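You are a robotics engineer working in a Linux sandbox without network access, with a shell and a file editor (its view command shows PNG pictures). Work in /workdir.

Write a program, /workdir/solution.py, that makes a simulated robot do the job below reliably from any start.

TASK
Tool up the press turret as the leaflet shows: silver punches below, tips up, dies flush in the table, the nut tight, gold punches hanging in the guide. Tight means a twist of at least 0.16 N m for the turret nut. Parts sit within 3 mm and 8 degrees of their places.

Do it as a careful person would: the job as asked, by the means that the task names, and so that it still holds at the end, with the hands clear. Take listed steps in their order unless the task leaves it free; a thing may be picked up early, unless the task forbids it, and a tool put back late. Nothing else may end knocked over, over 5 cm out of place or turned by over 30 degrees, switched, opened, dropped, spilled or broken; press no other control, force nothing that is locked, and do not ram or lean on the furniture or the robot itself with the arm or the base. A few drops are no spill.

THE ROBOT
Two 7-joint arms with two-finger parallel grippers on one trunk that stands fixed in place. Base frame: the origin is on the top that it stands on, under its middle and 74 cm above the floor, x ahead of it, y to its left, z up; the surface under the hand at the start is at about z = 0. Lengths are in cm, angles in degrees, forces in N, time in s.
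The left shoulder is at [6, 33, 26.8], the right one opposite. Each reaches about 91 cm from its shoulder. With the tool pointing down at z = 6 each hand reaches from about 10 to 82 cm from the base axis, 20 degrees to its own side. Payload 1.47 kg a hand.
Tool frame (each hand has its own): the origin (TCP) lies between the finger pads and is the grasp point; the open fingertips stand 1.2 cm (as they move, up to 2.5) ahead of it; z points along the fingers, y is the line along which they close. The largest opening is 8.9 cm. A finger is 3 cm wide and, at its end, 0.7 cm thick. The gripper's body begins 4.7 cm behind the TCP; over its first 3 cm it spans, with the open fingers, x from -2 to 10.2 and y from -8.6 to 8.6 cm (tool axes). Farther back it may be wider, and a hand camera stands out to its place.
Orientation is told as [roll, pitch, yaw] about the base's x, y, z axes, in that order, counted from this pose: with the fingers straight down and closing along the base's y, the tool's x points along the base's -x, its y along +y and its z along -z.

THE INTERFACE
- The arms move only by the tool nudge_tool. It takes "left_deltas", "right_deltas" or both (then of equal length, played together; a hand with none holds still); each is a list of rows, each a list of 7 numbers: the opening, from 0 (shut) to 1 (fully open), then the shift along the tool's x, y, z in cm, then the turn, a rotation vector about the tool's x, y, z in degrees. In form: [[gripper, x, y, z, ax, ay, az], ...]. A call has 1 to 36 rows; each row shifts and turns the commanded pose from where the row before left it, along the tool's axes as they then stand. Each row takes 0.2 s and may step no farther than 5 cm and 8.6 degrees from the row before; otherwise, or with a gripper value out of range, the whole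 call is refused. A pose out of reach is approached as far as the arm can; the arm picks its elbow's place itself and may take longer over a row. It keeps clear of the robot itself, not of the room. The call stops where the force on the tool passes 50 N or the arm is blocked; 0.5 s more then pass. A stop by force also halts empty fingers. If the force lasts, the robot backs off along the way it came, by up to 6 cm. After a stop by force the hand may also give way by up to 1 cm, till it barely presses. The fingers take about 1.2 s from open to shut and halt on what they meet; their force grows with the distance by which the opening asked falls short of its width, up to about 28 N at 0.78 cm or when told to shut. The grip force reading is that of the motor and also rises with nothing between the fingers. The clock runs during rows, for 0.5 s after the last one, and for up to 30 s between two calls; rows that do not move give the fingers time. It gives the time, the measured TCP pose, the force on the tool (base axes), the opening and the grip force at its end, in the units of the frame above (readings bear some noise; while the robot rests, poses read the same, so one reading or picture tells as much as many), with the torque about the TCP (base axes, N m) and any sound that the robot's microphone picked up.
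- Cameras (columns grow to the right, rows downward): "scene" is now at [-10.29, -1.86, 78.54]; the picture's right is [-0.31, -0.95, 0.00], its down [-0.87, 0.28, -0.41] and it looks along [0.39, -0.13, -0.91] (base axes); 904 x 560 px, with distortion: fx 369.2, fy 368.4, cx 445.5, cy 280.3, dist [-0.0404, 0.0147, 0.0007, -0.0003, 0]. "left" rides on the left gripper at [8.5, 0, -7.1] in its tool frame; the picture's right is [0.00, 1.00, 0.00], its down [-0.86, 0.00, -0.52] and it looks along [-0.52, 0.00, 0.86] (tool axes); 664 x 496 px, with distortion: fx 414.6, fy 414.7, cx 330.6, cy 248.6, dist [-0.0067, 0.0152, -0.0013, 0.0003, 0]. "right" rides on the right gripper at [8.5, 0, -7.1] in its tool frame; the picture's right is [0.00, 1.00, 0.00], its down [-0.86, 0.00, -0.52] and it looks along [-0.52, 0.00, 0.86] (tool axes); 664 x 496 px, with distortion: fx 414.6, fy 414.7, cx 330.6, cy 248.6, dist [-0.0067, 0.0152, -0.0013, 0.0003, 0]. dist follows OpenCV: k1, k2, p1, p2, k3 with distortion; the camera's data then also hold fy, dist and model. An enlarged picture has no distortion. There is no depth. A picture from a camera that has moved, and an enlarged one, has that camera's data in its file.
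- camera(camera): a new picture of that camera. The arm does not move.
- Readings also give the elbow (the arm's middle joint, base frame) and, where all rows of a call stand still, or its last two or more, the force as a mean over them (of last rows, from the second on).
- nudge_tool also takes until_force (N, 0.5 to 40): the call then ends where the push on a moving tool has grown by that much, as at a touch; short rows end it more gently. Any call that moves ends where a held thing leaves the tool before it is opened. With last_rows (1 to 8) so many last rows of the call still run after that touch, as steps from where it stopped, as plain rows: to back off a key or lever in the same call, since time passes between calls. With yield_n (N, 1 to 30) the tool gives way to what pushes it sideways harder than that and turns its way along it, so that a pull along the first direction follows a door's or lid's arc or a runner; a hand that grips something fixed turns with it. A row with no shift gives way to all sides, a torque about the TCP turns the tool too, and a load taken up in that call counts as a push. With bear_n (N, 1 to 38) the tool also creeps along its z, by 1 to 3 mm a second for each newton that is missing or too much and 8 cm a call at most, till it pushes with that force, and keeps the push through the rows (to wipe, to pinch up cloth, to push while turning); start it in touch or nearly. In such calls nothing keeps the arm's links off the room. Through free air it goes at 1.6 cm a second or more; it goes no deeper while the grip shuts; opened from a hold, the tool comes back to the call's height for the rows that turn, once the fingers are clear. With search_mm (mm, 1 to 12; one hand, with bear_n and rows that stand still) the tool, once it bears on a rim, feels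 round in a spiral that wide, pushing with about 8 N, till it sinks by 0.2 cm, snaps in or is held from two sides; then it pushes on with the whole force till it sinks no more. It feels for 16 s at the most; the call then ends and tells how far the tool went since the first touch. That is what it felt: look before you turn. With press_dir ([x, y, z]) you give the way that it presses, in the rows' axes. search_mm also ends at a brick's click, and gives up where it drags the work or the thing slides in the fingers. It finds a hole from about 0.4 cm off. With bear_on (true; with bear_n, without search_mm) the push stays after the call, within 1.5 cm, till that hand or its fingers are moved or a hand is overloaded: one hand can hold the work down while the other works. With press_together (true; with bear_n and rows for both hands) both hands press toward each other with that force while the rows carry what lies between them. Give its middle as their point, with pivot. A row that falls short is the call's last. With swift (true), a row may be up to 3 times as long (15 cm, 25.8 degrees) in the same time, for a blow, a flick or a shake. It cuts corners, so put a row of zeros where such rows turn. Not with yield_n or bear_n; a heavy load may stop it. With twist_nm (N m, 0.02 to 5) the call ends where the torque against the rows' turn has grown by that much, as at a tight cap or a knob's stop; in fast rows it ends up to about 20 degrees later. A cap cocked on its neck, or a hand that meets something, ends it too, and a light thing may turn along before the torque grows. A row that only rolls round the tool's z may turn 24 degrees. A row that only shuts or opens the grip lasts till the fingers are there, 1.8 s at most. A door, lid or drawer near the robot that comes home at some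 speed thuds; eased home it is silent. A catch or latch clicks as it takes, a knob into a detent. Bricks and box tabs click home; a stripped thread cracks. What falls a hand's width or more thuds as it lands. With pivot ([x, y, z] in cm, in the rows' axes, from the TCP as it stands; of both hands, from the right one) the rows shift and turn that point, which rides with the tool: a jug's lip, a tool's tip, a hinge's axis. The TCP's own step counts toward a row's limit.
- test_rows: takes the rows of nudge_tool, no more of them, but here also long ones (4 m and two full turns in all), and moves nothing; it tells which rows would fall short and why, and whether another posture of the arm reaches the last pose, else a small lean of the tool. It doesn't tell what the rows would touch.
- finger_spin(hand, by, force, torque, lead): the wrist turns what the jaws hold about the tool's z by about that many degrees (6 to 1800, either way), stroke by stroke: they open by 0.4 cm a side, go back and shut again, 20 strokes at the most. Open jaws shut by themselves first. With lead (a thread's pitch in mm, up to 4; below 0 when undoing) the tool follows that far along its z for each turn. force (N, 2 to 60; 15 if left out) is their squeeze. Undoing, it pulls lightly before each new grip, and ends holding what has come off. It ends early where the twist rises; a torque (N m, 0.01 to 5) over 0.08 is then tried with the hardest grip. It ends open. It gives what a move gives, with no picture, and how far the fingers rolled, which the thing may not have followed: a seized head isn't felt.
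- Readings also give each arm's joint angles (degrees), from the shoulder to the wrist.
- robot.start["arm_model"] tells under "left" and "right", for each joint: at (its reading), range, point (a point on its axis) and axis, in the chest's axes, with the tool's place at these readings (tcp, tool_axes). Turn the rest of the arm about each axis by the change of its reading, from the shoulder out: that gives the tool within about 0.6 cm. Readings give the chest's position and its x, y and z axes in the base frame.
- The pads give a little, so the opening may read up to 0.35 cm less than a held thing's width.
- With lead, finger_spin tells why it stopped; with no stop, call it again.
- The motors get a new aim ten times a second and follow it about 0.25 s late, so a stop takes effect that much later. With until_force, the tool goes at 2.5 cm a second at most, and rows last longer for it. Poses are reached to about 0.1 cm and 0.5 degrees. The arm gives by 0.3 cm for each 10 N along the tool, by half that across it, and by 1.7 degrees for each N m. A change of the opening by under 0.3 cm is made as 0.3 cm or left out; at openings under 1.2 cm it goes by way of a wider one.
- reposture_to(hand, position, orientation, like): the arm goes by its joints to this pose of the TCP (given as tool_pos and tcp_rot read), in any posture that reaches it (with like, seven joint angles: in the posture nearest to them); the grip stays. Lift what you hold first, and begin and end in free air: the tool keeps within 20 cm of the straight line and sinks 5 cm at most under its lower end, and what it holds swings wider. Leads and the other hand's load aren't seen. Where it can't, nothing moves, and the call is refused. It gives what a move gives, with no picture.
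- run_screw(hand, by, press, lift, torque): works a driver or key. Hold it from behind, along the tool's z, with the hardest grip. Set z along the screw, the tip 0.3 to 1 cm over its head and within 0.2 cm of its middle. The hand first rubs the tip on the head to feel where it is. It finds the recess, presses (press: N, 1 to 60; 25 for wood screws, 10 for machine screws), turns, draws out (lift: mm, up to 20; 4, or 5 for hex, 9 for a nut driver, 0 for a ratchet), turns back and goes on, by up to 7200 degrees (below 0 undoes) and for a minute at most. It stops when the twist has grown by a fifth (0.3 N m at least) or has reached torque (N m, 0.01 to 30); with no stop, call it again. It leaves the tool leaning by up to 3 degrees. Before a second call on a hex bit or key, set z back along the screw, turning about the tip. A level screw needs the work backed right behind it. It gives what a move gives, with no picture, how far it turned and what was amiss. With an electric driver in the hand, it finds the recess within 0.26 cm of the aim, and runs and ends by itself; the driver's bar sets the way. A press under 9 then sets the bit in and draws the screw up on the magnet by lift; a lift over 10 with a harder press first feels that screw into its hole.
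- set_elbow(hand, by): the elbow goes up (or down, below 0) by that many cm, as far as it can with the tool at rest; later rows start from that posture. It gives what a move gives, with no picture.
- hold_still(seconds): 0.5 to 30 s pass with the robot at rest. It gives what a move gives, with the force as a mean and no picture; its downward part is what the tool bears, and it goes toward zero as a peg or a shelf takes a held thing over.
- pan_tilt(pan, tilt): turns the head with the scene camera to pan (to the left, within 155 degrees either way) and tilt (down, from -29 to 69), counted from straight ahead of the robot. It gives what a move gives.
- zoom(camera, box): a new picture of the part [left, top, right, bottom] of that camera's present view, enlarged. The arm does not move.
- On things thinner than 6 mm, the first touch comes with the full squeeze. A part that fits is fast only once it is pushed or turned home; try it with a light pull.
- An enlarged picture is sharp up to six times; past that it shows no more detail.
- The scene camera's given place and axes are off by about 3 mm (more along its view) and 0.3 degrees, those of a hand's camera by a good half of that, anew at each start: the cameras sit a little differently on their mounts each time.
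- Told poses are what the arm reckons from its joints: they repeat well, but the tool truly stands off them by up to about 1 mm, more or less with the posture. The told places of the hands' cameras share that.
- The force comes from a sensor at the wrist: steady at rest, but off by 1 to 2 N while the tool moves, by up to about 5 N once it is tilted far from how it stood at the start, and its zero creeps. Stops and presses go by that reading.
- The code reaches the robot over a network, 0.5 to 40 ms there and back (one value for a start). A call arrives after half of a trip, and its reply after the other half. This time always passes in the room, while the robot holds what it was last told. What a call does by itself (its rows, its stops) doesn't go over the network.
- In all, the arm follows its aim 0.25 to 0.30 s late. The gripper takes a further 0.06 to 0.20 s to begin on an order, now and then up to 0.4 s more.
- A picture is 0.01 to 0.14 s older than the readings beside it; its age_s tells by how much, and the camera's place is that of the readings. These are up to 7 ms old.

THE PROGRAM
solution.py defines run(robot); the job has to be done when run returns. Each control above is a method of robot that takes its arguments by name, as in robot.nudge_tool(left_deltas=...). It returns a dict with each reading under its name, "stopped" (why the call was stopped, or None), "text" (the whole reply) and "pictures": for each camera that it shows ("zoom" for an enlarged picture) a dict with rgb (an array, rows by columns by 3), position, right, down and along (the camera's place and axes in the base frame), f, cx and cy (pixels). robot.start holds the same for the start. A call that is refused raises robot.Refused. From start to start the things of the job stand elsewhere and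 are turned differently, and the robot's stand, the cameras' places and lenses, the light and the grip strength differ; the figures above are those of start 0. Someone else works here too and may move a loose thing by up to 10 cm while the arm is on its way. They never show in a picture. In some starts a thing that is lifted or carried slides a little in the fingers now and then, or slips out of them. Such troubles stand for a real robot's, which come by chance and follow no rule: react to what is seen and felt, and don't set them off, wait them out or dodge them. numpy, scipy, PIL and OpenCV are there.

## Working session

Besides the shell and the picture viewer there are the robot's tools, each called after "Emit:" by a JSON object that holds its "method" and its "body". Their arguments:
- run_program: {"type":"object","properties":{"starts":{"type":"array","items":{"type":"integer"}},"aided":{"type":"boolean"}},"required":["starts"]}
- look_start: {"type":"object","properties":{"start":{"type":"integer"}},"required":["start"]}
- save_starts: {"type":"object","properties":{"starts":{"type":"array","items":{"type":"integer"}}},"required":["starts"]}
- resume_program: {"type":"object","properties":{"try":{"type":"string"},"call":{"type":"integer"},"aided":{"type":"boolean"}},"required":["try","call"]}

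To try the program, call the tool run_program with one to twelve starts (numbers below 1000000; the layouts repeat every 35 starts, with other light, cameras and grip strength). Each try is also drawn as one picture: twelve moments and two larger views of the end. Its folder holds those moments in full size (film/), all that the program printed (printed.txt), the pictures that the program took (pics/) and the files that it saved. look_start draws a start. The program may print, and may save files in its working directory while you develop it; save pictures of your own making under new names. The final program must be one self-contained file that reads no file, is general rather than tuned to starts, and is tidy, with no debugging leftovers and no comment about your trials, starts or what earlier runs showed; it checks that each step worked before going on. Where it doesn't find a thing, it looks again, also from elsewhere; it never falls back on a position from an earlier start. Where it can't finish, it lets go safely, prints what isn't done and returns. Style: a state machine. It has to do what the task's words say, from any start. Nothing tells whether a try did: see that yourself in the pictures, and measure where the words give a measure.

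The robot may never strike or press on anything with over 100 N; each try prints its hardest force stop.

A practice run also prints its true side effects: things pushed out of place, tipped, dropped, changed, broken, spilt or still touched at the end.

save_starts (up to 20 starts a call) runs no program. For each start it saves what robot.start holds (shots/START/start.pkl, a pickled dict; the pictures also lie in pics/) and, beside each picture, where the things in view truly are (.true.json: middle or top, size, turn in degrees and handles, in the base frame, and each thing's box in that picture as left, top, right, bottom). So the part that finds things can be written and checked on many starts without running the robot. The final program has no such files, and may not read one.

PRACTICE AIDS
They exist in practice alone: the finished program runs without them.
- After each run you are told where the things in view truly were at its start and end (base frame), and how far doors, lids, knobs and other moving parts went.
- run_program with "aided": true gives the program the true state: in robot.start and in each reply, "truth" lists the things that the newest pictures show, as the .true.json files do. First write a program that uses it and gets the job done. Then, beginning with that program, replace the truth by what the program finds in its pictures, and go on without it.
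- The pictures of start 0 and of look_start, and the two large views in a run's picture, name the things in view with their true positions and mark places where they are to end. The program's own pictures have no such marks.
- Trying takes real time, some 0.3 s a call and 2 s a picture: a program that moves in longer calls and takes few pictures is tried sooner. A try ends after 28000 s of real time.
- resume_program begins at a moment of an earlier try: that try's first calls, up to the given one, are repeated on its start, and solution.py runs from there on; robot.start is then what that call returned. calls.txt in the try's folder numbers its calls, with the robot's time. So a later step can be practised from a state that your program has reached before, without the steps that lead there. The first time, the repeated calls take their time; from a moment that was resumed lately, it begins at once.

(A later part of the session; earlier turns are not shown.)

```bash
cd /workdir && ls && wc -l src/*.py
```

```text
__pycache__
build.sh
collect.py
det.py
dev.py
devh.py
devv.py
lib.py
lst.py
mont.py
pics
record.py
rect.py
runs
shots
solution.py
src
start0
t1.py
t10.py
t11.py
t12.py
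t2.py
t3.py
t4.py
t5.py
t6.py
t7.py
t8.py
t9.py
tmp
   14 src/p0_head.py
   74 src/p1_geom.py
  151 src/p2_shapes.py
  228 src/p3_vision.py
  100 src/p4_arm.py
   80 src/p5_room.py
  142 src/p6_hand.py
   98 src/p7_rig.py
  151 src/p8_find.py
 1038 total
```

```bash
cd /workdir && cat src/p0_head.py src/p1_geom.py src/p2_shapes.py
```

```text
"""Tool up the press turret as its leaflet shows.

Lengths are in cm and angles in degrees; a pose is a 4 x 4 matrix.  A part's frame has its origin in the middle of
the face that it stands on in the finished turret, and its z axis up.
"""
import functools
import itertools
import math
from dataclasses import dataclass, field

import cv2
import numpy as np
from scipy.spatial.transform import Rotation

# ---------------------------------------------------------------------------------------------------------------------
# Poses
# ---------------------------------------------------------------------------------------------------------------------

X, Y, Z = np.eye(3)


def unit(v):
    return v / max(np.linalg.norm(v), 1e-12)


def shift(x, y=None, z=None):
    pose = np.eye(4)
    pose[:3, 3] = x if y is None else (x, y, z)
    return pose


def turn(axis, degrees=1.0):
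    """The turn about the origin by the rotation vector axis * degrees."""
    pose = np.eye(4)
    pose[:3, :3] = cv2.Rodrigues(np.radians(degrees) * np.asarray(axis, float))[0]
    return pose


def turn_of(pose):
    return Rotation.from_matrix(pose[:3, :3]).as_rotvec(degrees=True)


def inverse(pose):
    return np.linalg.inv(pose)


def place(pose, points):
    return np.asarray(points) @ pose[:3, :3].T + pose[:3, 3]


def placed(pose, origin):
    """The pose with the same axes and another origin."""
    return shift(np.asarray(origin) - pose[:3, 3]) @ pose


def heading(direction):
    return math.degrees(math.atan2(direction[1], direction[0]))


def towards(degrees):
    return np.array([math.cos(math.radians(degrees)), math.sin(math.radians(degrees)), 0.0])


def wrap(degrees, period=360.0):
    return (degrees + period / 2) % period - period / 2


def angle_between(a, b):
    return math.degrees(math.atan2(np.linalg.norm(np.cross(a, b)), np.dot(a, b)))


def lean(pose):
    return angle_between(pose[:3, 2], Z)


def aligned(pose, axis):
    """The pose turned about its origin, by the shortest way, till its z lies along the axis."""
    swing = turn(unit(np.cross(pose[:3, 2], axis)), angle_between(pose[:3, 2], axis))
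    return placed(swing @ pose, pose[:3, 3])


def flat_distance(a, b):
    return float(np.hypot(a[0] - b[0], a[1] - b[1]))


DOWN = turn(Y, 180)                                     # the tool's axes with the fingers straight down


# ---------------------------------------------------------------------------------------------------------------------
# The parts and the fixtures, as solids whose edges can be drawn into a picture
# ---------------------------------------------------------------------------------------------------------------------

STATIONS = [3.73 * towards(72 * k) for k in range(5)]


def circle(x, y, radius, z, spacing):
    a = np.linspace(0, 2 * np.pi, max(10, int(2 * np.pi * radius / spacing)), endpoint=False)
    return (np.c_[x + radius * np.cos(a), y + radius * np.sin(a), np.full(len(a), z)],
            np.c_[-np.sin(a), np.cos(a), np.zeros(len(a))])


def line(start, end, spacing):
    step = np.subtract(end, start)
    count = max(1, round(np.linalg.norm(step) / spacing))
    return start + np.outer((np.arange(count) + 0.5) / count, step), np.tile(unit(step), (count, 1))


def polygon(corners):
    corners = np.array(corners, float)
    return list(zip(corners, np.roll(corners, -1, axis=0)))


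def pentagon(apothem, z):
    return polygon([apothem / math.cos(math.pi / 5) * towards(36 + 72 * k) + z * Z for k in range(5)])


def centred(*rims):
    return [(0, 0, radius, z) for radius, z in rims]


def at_stations(*rims):
    return [(x, y, radius, z) for x, y, _ in STATIONS for radius, z in rims]


@dataclass(eq=False)
class Shape:
    """A turned solid with the outline [(radius, height)], sharp rims [(x, y, radius, height)] and straight edges."""
    name: str
    outline: list
    rims: list = field(default_factory=list)
    lines: list = field(default_factory=list)
    spacing: float = 0.12                               # between the points that stand for its edges
    round: bool = True                                  # it looks the same however it is turned about its axis

    def __post_init__(self):
        self.radii, self.heights = np.array(self.outline, float).T
        self.heights = self.heights + 1e-5 * np.arange(len(self.heights))
        self.length, self.radius = self.heights[-1], self.radii.max()
        self.drawings = {}

    def skin(self):
        """Points all over the solid."""
        corners = np.array([(0, self.heights[0]), *self.outline, (0, self.length)])
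        spacing = 0.45 if self.radius < 5.7 else 1.5
        profile = [corners[1:-1]] + [line(a, b, spacing)[0] for a, b in zip(corners, corners[1:])]
        return np.vstack([circle(0, 0, radius, z, max(spacing, radius / 6))[0] for radius, z in np.vstack(profile)])

    def gap(self, points):
        """How far the points, given in the solid's frame, are outside it."""
        radius, z = np.hypot(points[..., :1], points[..., 1:2]), points[..., 2:]
        outward = np.maximum(radius - np.maximum(self.radii[:-1], self.radii[1:]), 0)
        return np.hypot(outward, np.maximum(np.maximum(self.heights[:-1] - z, z - self.heights[1:]), 0)).min(axis=-1)

    def lowest(self, pose):
        """The height of the solid's lowest point."""
        along = pose[2, 2]
        return pose[2, 3] + np.min(self.heights * along - self.radii * math.sqrt(max(0.0, 1 - along * along)))

    def drawing(self, spacing):
        if spacing not in self.drawings:
            curves = [circle(*rim, spacing) for rim in self.rims] + [line(*ends, spacing) for ends in self.lines]
            self.drawings[spacing] = [np.vstack(part) for part in zip(*curves)]
        return self.drawings[spacing]

    def edges(self, eye, spacing):
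        """Points and tangents of the edges that are seen from the eye, all in the solid's frame."""
        curves = [self.drawing(spacing)]
        distance, bearing = math.hypot(eye[0], eye[1]), math.atan2(eye[1], eye[0])
        for (r0, z0), (r1, z1) in zip(self.outline, self.outline[1:]):
            if z1 - z0 < 0.25 or not self.round and max(r0, r1) < 1.5:
                continue
            cosine = (r0 + (r1 - r0) / (z1 - z0) * (eye[2] - z0)) / max(distance, 1e-6)
            if abs(cosine) < 0.9:
                for a in (bearing - math.acos(cosine), bearing + math.acos(cosine)):
                    out = np.array([math.cos(a), math.sin(a), 0.0])
                    curves.append(line(r0 * out + z0 * Z, r1 * out + z1 * Z, spacing * 0.5))
        points, tangents = (np.vstack(part) for part in zip(*curves))
        sight = eye - points
        sight /= np.linalg.norm(sight, axis=1, keepdims=True)
        ray = points[:, None] + sight[:, None] * np.geomspace(0.2, 1.3 * self.length + self.radius, 20)[:, None]
        wall = np.interp(ray[..., 2], self.heights, self.radii, left=0, right=0)
        inside = (np.hypot(ray[..., 0], ray[..., 1]) < wall - 0.02) & (np.abs(ray[..., 2] - points[:, None, 2]) > 0.16)
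        seen = ~inside.any(axis=1) & (np.abs(np.sum(sight * tangents, axis=1)) < 0.93)
        return points[seen], tangents[seen]


class Sheet(Shape):
    """A flat thing, known by its border."""

    def __init__(self, name, corners, rims=(), filled=False):
        reach = np.linalg.norm(corners, axis=1).max()
        super().__init__(name, [(reach, 0), (reach, np.max(corners, axis=0)[2])], list(rims), polygon(corners), 0.5, False)
        if filled:
            sides = line(corners[0], corners[3], 1.0)[0], line(corners[1], corners[2], 1.0)[0]
            self.skin = np.vstack([line(a, b, 1.0)[0] for a, b in zip(*sides)])
        else:
            self.skin = np.vstack([line(a, b, 0.4)[0] for a, b in self.lines])

    def edges(self, eye, spacing):
        return self.drawing(spacing)


def upended(shape, name):
    top = shape.outline[-1][1]
    return Shape(name, [(r, top - z) for r, z in reversed(shape.outline)],
                 [(x, y, r, top - z) for x, y, r, z in shape.rims])


LOWER = Shape("lower punch",
              [(0.85, 0), (0.95, 0.1), (0.95, 0.8), (0.85, 0.9), (0.55, 0.9), (0.55, 1.2), (0.7, 1.35), (0.7, 4.7),
               (0.4, 5.2), (0.4, 6.72), (0.32, 6.8)],
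              centred((0.85, 0), (0.95, 0.1), (0.95, 0.8), (0.85, 0.9), (0.7, 1.35), (0.33, 6.8)))
UPPER = upended(LOWER, "upper punch")
DIE = Shape("die", [(1.12, 0), (1.2, 0.08), (1.2, 1.72), (1.12, 1.8)],
            centred((0.43, 0.12), (1.12, 0), (1.2, 0.08), (1.2, 1.72), (1.12, 1.8), (0.56, 1.8), (0.43, 1.68)))
NUT = Shape("nut", [(1.1, 0), (1.1, 0.4), (1.46, 0.4), (1.57, 0.55), (1.57, 1.68), (1.46, 1.8)],
            centred((0.6, 0), (1.1, 0), (1.1, 0.4), (1.57, 0.55), (1.57, 1.68), (1.46, 1.8), (0.6, 1.8)), spacing=0.15)
HUB = Shape("hub", [(5.6, 0), (5.6, 0.95), (5.2, 0.95), (5.2, 3.8), (1.7, 3.8), (1.7, 5.6), (1.15, 5.6), (1.15, 15.6),
                    (0.6, 16.4), (0.6, 18.6)],
            centred((5.6, 0.95), (5.2, 3.8), (1.7, 5.62)) + at_stations((1.09, 3.83), (0.99, 3.72)), spacing=0.25, round=False)
TABLE = Shape("die table", [(5.2, 0), (5.2, 2.87), (5.11, 3.0), (1.65, 3.0), (1.65, 7.06), (1.56, 7.2)],
              centred((5.2, 2.87), (5.11, 3.0), (1.65, 7.06), (1.56, 7.2)) + at_stations((1.33, 3.0), (1.24, 2.87)),
              pentagon(1.04, 7.2), spacing=0.25, round=False)
GUIDE = Shape("punch guide", [(5.2, 0), (5.2, 1.87), (5.11, 2.0), (1.65, 2.0), (1.65, 3.46), (1.56, 3.6)],
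              centred((5.2, 1.87), (5.11, 2.0), (1.65, 3.46), (1.56, 3.6)) + at_stations((0.82, 2.0), (0.73, 1.87)),
              pentagon(1.04, 3.6), spacing=0.25, round=False)

MAT_HALF, MAT_TOP = np.array([13.0, 34.0]), 0.8
RING = Shape("ring", [(1.27, 0), (1.27, 0.8)], centred((1.27, 0.78), (1.0, 0.8)))
TUBE = Shape("tube", [(1.05, 0), (1.05, 3.6)], centred((1.05, 3.6), (0.78, 3.6)))
HOLDERS = [(shape, shift(-1.2, side * (10.5 + 5 * k), 0)) for shape, side in ((RING, 1), (TUBE, -1)) for k in range(5)]
MAT = Sheet("mat", [(*(MAT_HALF * signs), 0) for signs in ((1, 1), (-1, 1), (-1, -1), (1, -1))],
            [(*at[:2, 3], radius, z) for shape, at in HOLDERS for _, _, radius, z in shape.rims])
LEAFLET = Sheet("leaflet", [(0, 21, 0.3), (0, -21, 0.3), (15.1, -21, 26.4), (15.1, 21, 26.4)], filled=True)
PEDESTAL = Shape("pedestal", [(6.4, 0), (6.4, 18), (10, 20), (10, 33)])
MAST = Shape("mast", [(5.8, 0), (5.8, 70)])
```

```bash
cd /workdir && cat src/p3_vision.py
```

```text
# ---------------------------------------------------------------------------------------------------------------------
# Pictures, and the fitting of shapes to their edges
# ---------------------------------------------------------------------------------------------------------------------

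def sample(image, uv):
    """The image's values at an array of pixels (rows by columns by 2); zero outside it."""
    uv = np.ascontiguousarray(uv, np.float32)
    return np.concatenate([cv2.remap(image, uv[row:row + 30000], None, cv2.INTER_LINEAR) for row in range(0, len(uv), 30000)])


class Camera:
    """One camera.  `fix` corrects its mount, and `offset` the place that its arm reckons with."""

    def __init__(self, name, picture):
        self.name = name
        self.size = np.array(picture["rgb"].shape[1::-1])
        self.f, self.centre = picture["f"], np.array([picture["cx"], picture["cy"]])
        self.fix, self.offset = np.eye(4), np.zeros(3)


def told_pose(picture):
    pose = shift(picture["position"])
    u, _, vt = np.linalg.svd(np.array([picture["right"], picture["down"], picture["along"]]).T)
    pose[:3, :3] = u @ vt
    return pose


class View:
    """An enlarged picture and its edges.  Edge directions are kept as doubled angles, so that they have no sign."""

    def __init__(self, camera, picture, boxes=()):
        self.camera, self.rgb, self.told = camera, picture["rgb"], told_pose(picture)
        self.f, self.centre = picture["f"], np.array([picture["cx"], picture["cy"]])
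        self.size = np.array(self.rgb.shape[1::-1])
        smooth = cv2.GaussianBlur(np.sqrt(self.rgb.astype(np.float32) + 12) * 24, (0, 0), 1.1)
        gx, gy = (cv2.Sobel(smooth, cv2.CV_32F, dx, 1 - dx, scale=0.125) for dx in (1, 0))
        doubled = cv2.GaussianBlur(np.dstack([(gx * gx - gy * gy).mean(axis=2), 2 * (gx * gy).mean(axis=2)]), (0, 0), 0.9)
        self.steepness = np.sqrt(np.hypot(doubled[..., 0], doubled[..., 1])) + 1e-6
        self.direction = doubled / self.steepness[..., None] ** 2
        self.faint = max(0.7, 2.5 * float(np.percentile(self.steepness[::4, ::4], 35)))
        self.depth = self._depth_of(boxes)
        self.fields = {}

    @property
    def pose(self):
        return shift(self.camera.offset) @ self.told @ self.camera.fix

    def _depth_of(self, boxes):
        """A coarse depth picture of the boxes [(pose, low corner, high corner)] that stand in the camera's way."""
        u, v = np.meshgrid(np.arange(0, self.size[0], 4), np.arange(0, self.size[1], 4))
        rays = np.dstack([(u - self.centre[0]) / self.f, (v - self.centre[1]) / self.f, np.ones(u.shape)])
        depth = np.full(u.shape, 1e3, np.float32)
        for pose, low, high in boxes:
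            eye = inverse(pose) @ self.pose
            slopes = rays @ eye[:3, :3].T + 1e-9
            a, b = (low - eye[:3, 3]) / slopes, (high - eye[:3, 3]) / slopes
            near, far = np.minimum(a, b).max(axis=2), np.maximum(a, b).min(axis=2)
            depth = np.where((near < far) & (near > 0), np.minimum(depth, near), depth).astype(np.float32)
        return depth

    def pixels(self, points):
        local = place(inverse(self.pose), points)
        depth = np.maximum(local[..., 2], 0.1)
        return self.f * local[..., :2] / depth[..., None] + self.centre, depth

    def shows(self, uv, depth):
        inside = np.all((uv > 4) & (uv < self.size - 5), axis=-1)
        cell = np.clip(uv / 4 + 0.5, 0, np.array(self.depth.shape[::-1]) - 1).astype(int)
        return inside & (depth < self.depth[cell[..., 1], cell[..., 0]] + 0.1)

    def on_level(self, uv, z):
        """Where the rays through these pixels meet the level z."""
        rays = np.c_[(np.atleast_2d(uv) - self.centre) / self.f, np.ones(len(np.atleast_2d(uv)))] @ self.pose[:3, :3].T
        return self.pose[:3, 3] + rays * ((z - self.pose[2, 3]) / np.minimum(rays[:, 2:], -1e-3))

    def strength(self, steepness):
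        return steepness ** 4 / (steepness ** 4 + self.faint ** 4)

    def thinned(self):
        half = 0.5 * np.arctan2(self.direction[..., 1], self.direction[..., 0])
        across = np.dstack([np.cos(half), np.sin(half)])
        uv = np.dstack(np.meshgrid(np.arange(self.size[0]), np.arange(self.size[1])))
        crest = (self.steepness >= sample(self.steepness, uv + across)) & (self.steepness > sample(self.steepness, uv - across))
        return self.direction * (crest * self.strength(self.steepness))[..., None]

    def field(self, blur):
        """The thinned edges, spread by about `blur` pixels: a sharp edge reads 1 on its line."""
        sigma = 2 ** (max(0, round(2 * math.log2(blur))) / 2)
        if sigma not in self.fields:
            spread = cv2.GaussianBlur(self.thinned, (0, 0), sigma) * np.float32(2.5 * sigma)
            self.fields = {sigma: spread / np.maximum(1, np.hypot(spread[..., :1], spread[..., 1:]))}
        return self.fields[sigma]

    def looks(self):
        """For each pixel of a picture of the floor: how rich in plain edges its surroundings are, and how warm in colour."""
        scale = self.f / self.pose[2, 3]
        plain = np.hypot(self.thinned[..., 0], self.thinned[..., 1]) * np.clip(self.steepness / self.faint / 2 - 1, 0, 1)
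        red, _, blue = cv2.split(cv2.GaussianBlur(self.rgb.astype(np.float32) + 12, (0, 0), 0.15 * scale))
        warm = cv2.dilate((red - blue) / (red + blue), np.ones((int(scale),) * 2))
        return np.dstack([cv2.GaussianBlur(plain, (0, 0), scale) * scale, warm]).astype(np.float32)

    def drawn(self, shape, pose, spacing):
        """The shape's edges as seen from here: points (base frame), their pixels, depths and normals in the picture."""
        points, tangents = shape.edges(place(inverse(pose), self.pose[:3, 3]), spacing)
        points = place(pose, points)
        uv, depth = self.pixels(points)
        along = self.pixels(points + 0.01 * tangents @ pose[:3, :3].T)[0] - uv
        normals = along[:, ::-1] * (1, -1) / (np.linalg.norm(along, axis=1, keepdims=True) + 1e-12)
        return points, uv, depth, normals

    def nearest_edges(self, uv, normals, reach):
        """For each pixel, the offset along its normal of the likeliest edge within reach, and how sure that is."""
        count = int(min(24, math.ceil(2.5 * reach + 1)))
        step = (2.5 * reach + 1) / count
        offsets = step * np.arange(-count, count + 1)
        probes = uv[:, None] + normals[:, None] * offsets[:, None]
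        steep = sample(self.steepness, probes)
        parallel = np.einsum("nkc,nc->nk", sample(self.direction, probes), doubled_angle(normals))
        before, here, after = steep[:, :-2], steep[:, 1:-1], steep[:, 2:]
        sure = ((here >= before) & (here > after)) * self.strength(here) * np.clip((parallel[:, 1:-1] - 0.5) / 0.35, 0, 1)
        crest = offsets[1:-1] + step * np.clip(0.5 * (before - after) / np.minimum(before - 2 * here + after, -1e-6), -1, 1)
        sure = sure * np.exp(-0.5 * (crest / reach) ** 2)
        best = np.arange(len(uv)), sure.argmax(axis=1)
        return crest[best], sure[best]


def doubled_angle(normals):
    return np.c_[normals[:, 0] ** 2 - normals[:, 1] ** 2, 2 * normals[:, 0] * normals[:, 1]]


def sweep(shape, pose, offsets, views, blur):
    """How well the shape, moved from the pose by each of the offsets, lies on the edges of the views (0 to 1).

    Views from one place count as one.  The poorest places are left out, as something may stand in their way.
    """
    places = {}
    for view in views:
        uv, depth = view.pixels(place(pose, shape.length / 2 * Z) + offsets)
        margin = 0.6 * max(shape.length, 2 * shape.radius) * view.f / depth[:, None]
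        near = np.flatnonzero(np.all((uv > -margin) & (uv < view.size + margin), axis=1) & (depth > 3))
        if not len(near):
            continue
        points, _, _, normals = view.drawn(shape, pose, max(shape.spacing, min(0.6, 3 * blur)))
        if not len(points):
            continue
        to_camera = inverse(view.pose)
        local = place(to_camera, points).astype(np.float32) + (offsets[near] @ to_camera[:3, :3].T).astype(np.float32)[:, None]
        uv = local[..., :2] * (np.float32(view.f) / np.maximum(local[..., 2:], 0.1)) + view.centre.astype(np.float32)
        shown = view.shows(uv, local[..., 2])
        votes = np.einsum("mnc,nc->mn", sample(view.field(blur * view.f / np.median(depth[near])), uv), doubled_angle(normals))
        total = places.setdefault(tuple(np.round(view.told[:3, 3] / 2)), np.zeros((2, len(offsets))))
        total[:, near] += np.array([(votes * shown).sum(axis=1), shown.sum(axis=1)]) / len(points)
    if not places:
        return np.zeros(len(offsets))
    votes, shares = np.array(list(places.values())).transpose(1, 0, 2)
    scores = -np.sort(-np.where(shares > 0.5, votes / np.maximum(shares, 0.8), -1), axis=0)
    counts = (shares > 0.5).sum(axis=0)
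    kept = np.arange(len(scores))[:, None] < np.where(counts > 2, counts - 1, counts)
    return (scores * kept).sum(axis=0) / (kept.sum(axis=0) + 0.25)


@dataclass
class Fit:
    pose: np.ndarray
    score: float                                        # the share of the shape's edges that were found
    core: float                                         # the same for the edges near its axis: a tip's or a bore's


def fit(shape, pose, views, slack, reaches=(0.12, 0.08, 0.05, 0.03, 0.02, 0.02), prior=None, cameras=()):
    """Moves the shape onto the edges of the views, looking for them ever nearer by.

    `slack` tells how far it may be off the prior pose along and about the prior's axes.  The mounts of the given
    cameras are corrected along with it.
    """
    prior = pose if prior is None else prior
    slack = np.array(slack, float)
    if shape.round:
        slack[5] = 0.01
    spread = np.concatenate([slack] + [[0.2, 0.2, 0.5, 0.2, 0.2, 0.2]] * len(cameras))
    for reach in reaches:
        errors = [inverse(prior) @ pose] + [camera.fix for camera in cameras]
        information = np.diag(spread ** -2.0)
        pull = -np.concatenate([np.r_[error[:3, 3], turn_of(error)] for error in errors]) / spread ** 2
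        found, drawn = np.zeros((2, 2))
        for view in views:
            points, uv, depth, normals = view.drawn(shape, pose, shape.spacing)
            shown = view.shows(uv, depth)
            if shown.sum() < 6:
                continue
            points, uv, depth, normals = points[shown], uv[shown], depth[shown], normals[shown]
            pixel = depth / view.f
            offsets, sure = view.nearest_edges(uv, normals, max(1.0, reach / np.median(pixel)))
            core = np.linalg.norm(place(inverse(pose), points)[:, :2], axis=1) < 0.62
            found += sure.sum(), sure[core].sum()
            drawn += len(sure), core.sum()
            across = np.c_[normals, -np.sum(normals * (uv - view.centre), axis=1) / view.f] @ view.pose[:3, :3].T
            rows = np.zeros((len(points), len(spread)))
            movers = [(0, placed(prior, pose[:3, 3]), 1.0)]
            if view.camera in cameras:
                movers.append((6 + 6 * cameras.index(view.camera), view.pose, -1.0))
            for column, frame, sign in movers:
                rows[:, column:column + 3] = sign * across @ frame[:3, :3]
                rows[:, column + 3:column + 6] = sign * np.radians(np.cross(points - frame[:3, 3], across)) @ frame[:3, :3]
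            weights = sure / (0.03 ** 2 + (1.5 * pixel) ** 2)
            information += rows.T @ (rows * weights[:, None])
            pull += rows.T @ (weights * offsets * pixel)
        step = np.linalg.solve(information, pull)
        axes = prior[:3, :3]
        pose = placed(turn(axes @ step[3:6]) @ pose, pose[:3, 3] + axes @ step[:3])
        for k, camera in enumerate(cameras, 1):
            camera.fix = camera.fix @ shift(step[6 * k:6 * k + 3]) @ turn(step[6 * k + 3:6 * k + 6])
    return Fit(pose, *(found / np.maximum(drawn, (20, 10))))


def grid(half_x, half_y, step, half_z=0.0):
    axes = [np.arange(-round(half / step), round(half / step) + 1) * step for half in (half_x, half_y, half_z)]
    return np.stack(np.meshgrid(*axes, indexing="ij"), axis=-1).reshape(-1, 3)


def snap(shape, poses, views, offsets, blur):
    """That one of the poses, moved by that one of the offsets, which suits the views best."""
    scores = np.array([sweep(shape, pose, offsets, views, blur) for pose in poses])
    which, where = np.unravel_index(scores.argmax(), scores.shape)
    return shift(offsets[where]) @ poses[which]
```

```bash
cd /workdir && cat src/p4_arm.py src/p5_room.py src/p6_hand.py
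```

```text
# ---------------------------------------------------------------------------------------------------------------------
# The arm and the gripper
# ---------------------------------------------------------------------------------------------------------------------

FULL_OPENING = 8.9


def fingertip(opening):
    """How far the fingertips stand ahead of the TCP: the fingers swing on links."""
    return 2.52 - 5.5 + math.sqrt(5.5 ** 2 - ((opening - 1.9) / 2) ** 2)


def finger_boxes(opening):
    tip, inner = fingertip(opening), opening / 2
    boxes = []
    for half_x, y0, y1, back, front in ((1.5, 0, 0.75, 5.0, 0), (1.05, 0.75, 1.4, 4.3, 1.15), (1.45, 0, 1.8, 6.5, 4.1),
                                        (0.7, 1.8, 3.0, 6.5, 5.0), (0.7, 1.0, 5.1, 9.5, 6.3)):
        boxes.append((np.array([-half_x, inner + y0, tip - back]), np.array([half_x, inner + y1, tip - front])))
        boxes.append((np.array([-half_x, -inner - y1, tip - back]), np.array([half_x, -inner - y0, tip - front])))
    return boxes


BODY_BOXES = [((-2.1, -5.1, -7.6), (2.4, 5.1, -4.7)), ((-3.0, -5.1, -11.0), (3.0, 5.1, -7.6)),
              ((-3.8, -5.1, -18.0), (3.8, 5.3, -11.0)), ((-6.0, -3.0, -12.5), (-3.0, 3.0, -8.1)),
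              ((3.0, -0.8, -12.5), (8.0, 0.8, -8.8)), ((7.4, -1.8, -10.4), (10.3, 1.8, -6.4))]
CORNER_SIGNS = np.array(list(itertools.product((-1, 1), repeat=3)))
LINK_RADIUS = 6.0
WRIST = 22.0                                            # from the TCP back to the wrist


@functools.lru_cache(maxsize=64)
def hand_boxes(opening):
    """The middles, half sizes and corners of boxes that cover the gripper, in the tool's frame."""
    low, high = np.array(finger_boxes(opening) + BODY_BOXES, np.float32).transpose(1, 0, 2)
    middles, halves = (low + high) / 2, (high - low) / 2
    return middles, halves, (middles[:, None] + halves[:, None] * CORNER_SIGNS).reshape(-1, 3)


class Arm:
    """The kinematics of one arm."""

    def __init__(self, model, chest):
        self.zero, self.limits = np.array(model["at"]), np.array(model["range"])
        self.points, self.axes = place(chest, model["point"]), np.array(model["axis"]) @ chest[:3, :3].T
        self.tool = shift(model["tcp"])
        self.tool[:3, :3] = Rotation.from_matrix(np.array(model["tool_axes"]).T).as_matrix()
        self.tool = chest @ self.tool
        self.shoulder = self.points[0]

    def forward(self, joints):
        """The tool's pose, and a point and the axis of each joint."""
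        pose, points, axes = np.eye(4), np.empty((7, 3)), np.empty((7, 3))
        for k, degrees in enumerate(joints - self.zero):
            points[k], axes[k] = place(pose, self.points[k]), pose[:3, :3] @ self.axes[k]
            link = turn(self.axes[k], degrees)
            link[:3, 3] = self.points[k] - link[:3, :3] @ self.points[k]
            pose = pose @ link
        return pose @ self.tool, points, axes

    def solve(self, goal, joints, rounds=25):
        """The joint angles nearest to the given ones that put the tool at the goal, or None."""
        for _ in range(rounds):
            pose, points, axes = self.forward(joints)
            error = np.r_[goal[:3, 3] - pose[:3, 3], 25 * cv2.Rodrigues(goal[:3, :3] @ pose[:3, :3].T)[0].ravel()]
            if np.abs(error).max() < 0.15:
                return joints
            jacobian = np.c_[np.cross(axes, pose[:3, 3] - points), 25 * axes].T
            step = np.degrees(jacobian.T @ np.linalg.solve(jacobian @ jacobian.T + 4 * np.eye(6), error))
            joints = np.clip(joints + step / max(1, np.abs(step).max() / 25), *self.limits.T)
        return None

    def posture(self, goal):
        """The elbow-up posture for the goal, or None where it is out of reach."""
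        bearing = heading(goal[:3, 3] - WRIST * goal[:3, 2] - self.shoulder)
        joints = np.array([bearing * np.sign(self.axes[0, 2]), 0, 0, 100, 0, 80, 0.0])
        pose, _, axes = self.forward(joints)
        spin = np.dot(turn_of(aligned(goal, pose[:3, 2]) @ inverse(pose)), axes[6])
        for last in (spin, spin - math.copysign(360, spin)):
            joints[6] = np.clip(last, *self.limits[6])
            solved = self.solve(goal, joints)
            if solved is not None or abs(spin) < 130:
                return solved
        return None

    def strain(self, joints):
        """Zero for an easy posture; 1 and more close to a joint's limit, at full stretch or with a straight wrist."""
        room = np.minimum(joints - self.limits[:, 0], self.limits[:, 1] - joints)
        room[3] = min(room[3] + 4, joints[3] - 26)
        room[4] = min(room[4], 100 - abs(joints[4]))
        room[5] = min(room[5], joints[5] - 4)
        return float(np.sum(np.maximum(0, (26 - room) / 18) ** 2))

    def balls(self, joints):
        """The middles of balls, of LINK_RADIUS, that cover the wrist and the forearm."""
        pose, points, _ = self.forward(joints)
        heel = pose[:3, 3] - 23 * pose[:3, 2]
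        return np.array([pose[:3, 3] - 19 * pose[:3, 2], heel, (heel + points[4]) / 2,
                         *(points[4] + t * (points[3] - points[4]) for t in (0, 0.2, 0.4, 0.7, 1))])


# ---------------------------------------------------------------------------------------------------------------------
# What stands where, and how near the robot comes to it
# ---------------------------------------------------------------------------------------------------------------------

@dataclass(eq=False)
class Thing:
    shape: Shape
    pose: np.ndarray
    margin: float = 0.1                                 # by how much it may stand off that pose

    @property
    def middle(self):
        return place(self.pose, self.shape.length / 2 * Z)

    def gap(self, points):
        return self.shape.gap(place(inverse(self.pose), points))


class Room:
    def __init__(self, shoulders):
        self.robot_parts = [Thing(PEDESTAL, shift(x, y, 0), 0.8) for x, y, _ in shoulders] + [Thing(MAST, np.eye(4), 0.8)]
        self.mat = self.hub = self.leaflet = None
        self.loose, self.fitted = [], []

    def holders(self):
        return [Thing(shape, self.mat.pose @ at) for shape, at in HOLDERS]

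    def beyond_mat(self, points):
        """How far the points are outside the mat, seen from above; below zero they are over it."""
        return (np.abs(place(inverse(self.mat.pose), points)[..., :2]) - MAT_HALF).max(axis=-1)

    def floor(self, points):
        return np.where(self.beyond_mat(points) < 0, MAT_TOP, 0.0)

    def height_over_floor(self, shape, pose):
        points = place(pose, shape.skin)
        return float(np.min(points[:, 2] - self.floor(points)))

    def obstacles(self, without=(), robot=True):
        things = [self.hub, self.leaflet, *self.holders(), *self.loose, *self.fitted, *(self.robot_parts if robot else ())]
        return Obstacles([thing for thing in things if thing is not None and thing not in without])

    def fingers_over_floor(self, tool, opening):
        """The least height of the gripper over the mat or the bench, while it shuts from this opening."""
        corners = place(tool, np.vstack([hand_boxes(round(width, 1))[2] for width in (opening, min(opening, 2.0))]))
        height = np.min(corners[:, 2] - np.where(self.beyond_mat(corners) < 0.15, MAT_TOP, 0.0))
        if corners[:, 2].min() < MAT_TOP + 0.3:
            height = min(height, Obstacles([self.mat]).to_gripper(tool, opening) + self.mat.margin)
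        return float(height)


class Obstacles:
    """Things as a cloud of points.  All distances to it are cut off at FAR."""
    FAR = 3.0

    def __init__(self, things):
        self.points = np.vstack([place(thing.pose, thing.shape.skin) for thing in things]).astype(np.float32)
        self.margins = np.concatenate([np.full(len(thing.shape.skin), thing.margin, np.float32) for thing in things])

    def near(self, pose, low, high):
        local = (self.points - pose[:3, 3].astype(np.float32)) @ pose[:3, :3].astype(np.float32)
        inside = np.all((local > np.subtract(low, self.FAR)) & (local < np.add(high, self.FAR)), axis=1)
        return local[inside], self.margins[inside]

    def to_gripper(self, tool, opening):
        middles, halves, corners = hand_boxes(round(opening, 1))
        points, margins = self.near(tool, corners.min(axis=0), corners.max(axis=0))
        outside = np.maximum(np.abs(points[:, None] - middles) - halves, 0)
        return float(np.min(np.sqrt(np.einsum("nkc,nkc->nk", outside, outside).min(axis=1)) - margins, initial=self.FAR))

    def to_part(self, shape, pose):
        points, margins = self.near(pose, (-shape.radius, -shape.radius, 0), (shape.radius, shape.radius, shape.length))
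        return float(np.min(shape.gap(points) - margins, initial=self.FAR))

    def to_links(self, balls):
        high = self.points[:, 2] > balls[:, 2].min() - LINK_RADIUS - self.FAR
        gaps = np.linalg.norm(self.points[high, None] - balls.astype(np.float32), axis=2).min(axis=1) - self.margins[high]
        return float(np.min(gaps - LINK_RADIUS, initial=self.FAR))


# ---------------------------------------------------------------------------------------------------------------------
# Moving a hand and taking pictures
# ---------------------------------------------------------------------------------------------------------------------

class Setback(Exception):
    """A step did not work out."""


def tool_pose(position, yaw, tilt=0.0):
    """The fingers down, and the camera looking towards the yaw; the tilt lifts the camera's side of the hand."""
    return shift(position) @ turn(Z, yaw) @ DOWN @ turn(Y, tilt)


def attitude(tool):
    """The tool's yaw, and the rotation vector that leans it from there."""
    plumb = aligned(tool, -Z)
    return heading(-plumb[:3, 0]), turn_of(tool @ inverse(plumb))


def enlarged(robot, camera, box, boxes=()):
    box = np.clip(np.ravel(box), 0, np.tile(camera.size, 2))
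    return View(camera, robot.zoom(camera=camera.name, box=[float(edge) for edge in box])["pictures"]["zoom"], boxes)


def box_around(camera, pose, points, most=6.0):
    """The box round these points in the picture of a camera at this pose, for an enlargement of `most` at the most."""
    local = place(inverse(pose), points)
    uv = np.clip(camera.f * local[:, :2] / np.maximum(local[:, 2:], 1.0) + camera.centre, 0, camera.size)
    half = camera.size / 2 * max(1 / most, *(np.ptp(uv, axis=0) / camera.size))
    middle = np.clip((uv.min(axis=0) + uv.max(axis=0)) / 2, half, camera.size - half)
    return [middle - half, middle + half]


def surroundings(shape, pose, margin, top=None):
    """Points that enclose the shape, or its part below `top`, with a margin."""
    return place(pose, np.vstack([circle(0, 0, shape.radius + margin, z, 1.0)[0]
                                  for z in (-margin, (shape.length if top is None else top) + margin)]))


class Hand:
    """One arm with its gripper and camera.  Every move is reckoned from the measured pose."""

    def __init__(self, robot, side):
        start = robot.start
        chest = shift(start["chest position"])
        chest[:3, :3] = Rotation.from_matrix(np.array(start["chest axes"]).T).as_matrix()
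        self.robot, self.side, self.sign = robot, side, 1 if side == "left" else -1
        self.arm = Arm(start["arm_model"][side], chest)
        self.camera = Camera(side, start["pictures"][side])
        self.note(start)
        self.mount = inverse(self.pose) @ told_pose(start["pictures"][side])
        self.opening = FULL_OPENING
        self.parking = tool_pose(self.arm.shoulder + (17, 27 * self.sign, 12), 180 + 58 * self.sign)

    def note(self, reply):
        def read(name):
            return np.array(reply[f"{self.side}_{name}"], float)
        self.pose = shift(read("tool_pos") + self.camera.offset)
        self.pose[:3, :3] = Rotation.from_euler("xyz", read("tcp_rot"), degrees=True).as_matrix() @ DOWN[:3, :3]
        self.joints, self.force, self.torque = read("joint angles"), read("contact_force"), read("ft_torque")
        self.width, self.stopped = float(read("width")), reply["stopped"]
        return reply

    def rows(self, poses, pace, swing=8.4, start=None):
        """Rows through the poses, of at most `pace` cm and `swing` degrees each."""
        rows, here = [], self.pose if start is None else start
        for pose in poses:
            step, spin = pose[:3, 3] - here[:3, 3], turn_of(inverse(here) @ pose)
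            count = max(1, math.ceil(np.linalg.norm(step) / pace), math.ceil(np.linalg.norm(spin) / swing))
            for _ in range(count):
                rows.append([self.opening / FULL_OPENING, *(here[:3, :3].T @ step / count), *(spin / count)])
                here = shift(step / count) @ here @ turn(spin / count)
        return [[float(number) for number in row] for row in rows]

    def still(self, count):
        return [[self.opening / FULL_OPENING] + [0.0] * 6] * count

    def play(self, rows, **options):
        for first in range(0, len(rows), 36):
            reply = self.note(self.robot.nudge_tool(**{f"{self.side}_deltas": rows[first:first + 36]}, **options))
            if self.stopped or "out of reach" in reply["text"]:
                break
        return reply

    def reaches(self, poses):
        """Whether the robot itself finds that the arm can go through the poses."""
        rows = self.rows(poses[::-1][::math.ceil(len(poses) / 36)][::-1], math.inf, math.inf)
        return "fall short" not in self.robot.test_rows(**{f"{self.side}_deltas": rows})["text"]

    def move(self, *poses, pace=4.5, rest=1):
        """Goes through the poses in free air."""
        self.play(self.rows(poses, pace) + self.still(rest))
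        self.confirm(poses[-1])

    def confirm(self, pose):
        error = inverse(pose) @ self.pose
        if self.stopped or np.linalg.norm(error[:3, 3]) > 1.0 or np.linalg.norm(turn_of(error)) > 3:
            raise Setback(f"the {self.side} hand did not get through: {self.stopped or 'it fell short'}")

    def reposture(self, pose):
        """Goes to the pose by the joints, into the elbow-up posture."""
        angles = Rotation.from_matrix(pose[:3, :3] @ DOWN[:3, :3].T).as_euler("xyz", degrees=True)
        self.note(self.robot.reposture_to(hand=self.side, position=pose[:3, 3].tolist(), orientation=angles.tolist(),
                                          like=self.arm.posture(pose).tolist()))
        self.confirm(pose)

    def feel(self, pose, force, pace=0.3):
        """Goes towards the pose until the push has grown by the force; tells whether it touched something."""
        self.play(self.rows([pose], pace), until_force=force)
        return bool(self.stopped)

    def grip(self, opening):
        self.opening = float(np.clip(opening, 0, FULL_OPENING))
        self.play(self.still(1))

    def look(self, points, most=6.0):
        """An enlarged picture of the points."""
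        return self.picture(box_around(self.camera, self.pose @ self.mount, points, most))

    def picture(self, box):
        return enlarged(self.robot, self.camera, box, [(self.pose, *box) for box in finger_boxes(self.width)[:6]])

    def sweep_to(self, goal, joints):
        """Poses from here to the goal, on a straight line but for a bend round the shoulder; the wrist does not wind up."""
        ends = []
        for pose, angles in ((self.pose, self.joints), (goal, joints)):
            yaw, leaning = attitude(pose)
            wrist = pose[:3, 3] - WRIST * pose[:3, 2] - self.arm.shoulder
            winding = 180 + self.sign * angles[6]
            ends.append(np.r_[wrist, leaning, winding + wrap(yaw - heading(wrist) - winding)])
        change = ends[1] - ends[0]
        turning = abs(change[6] + wrap(heading(ends[1]) - heading(ends[0]))) + np.linalg.norm(change[3:6])
        nearest = min(25.0, *(math.hypot(*end[:2]) for end in ends))
        poses = []
        for t in np.linspace(0, 1, 2 + int(max(np.linalg.norm(change[:3]) / 3.8, turning / 7.5))):
            between = ends[0] + t * change
            between[:2] *= max(1, nearest / math.hypot(*between[:2]))
            axes = turn(between[3:6]) @ tool_pose(np.zeros(3), heading(between) + between[6])
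            poses.append(placed(axes, self.arm.shoulder + between[:3] + WRIST * axes[:3, 2]))
        return poses
```

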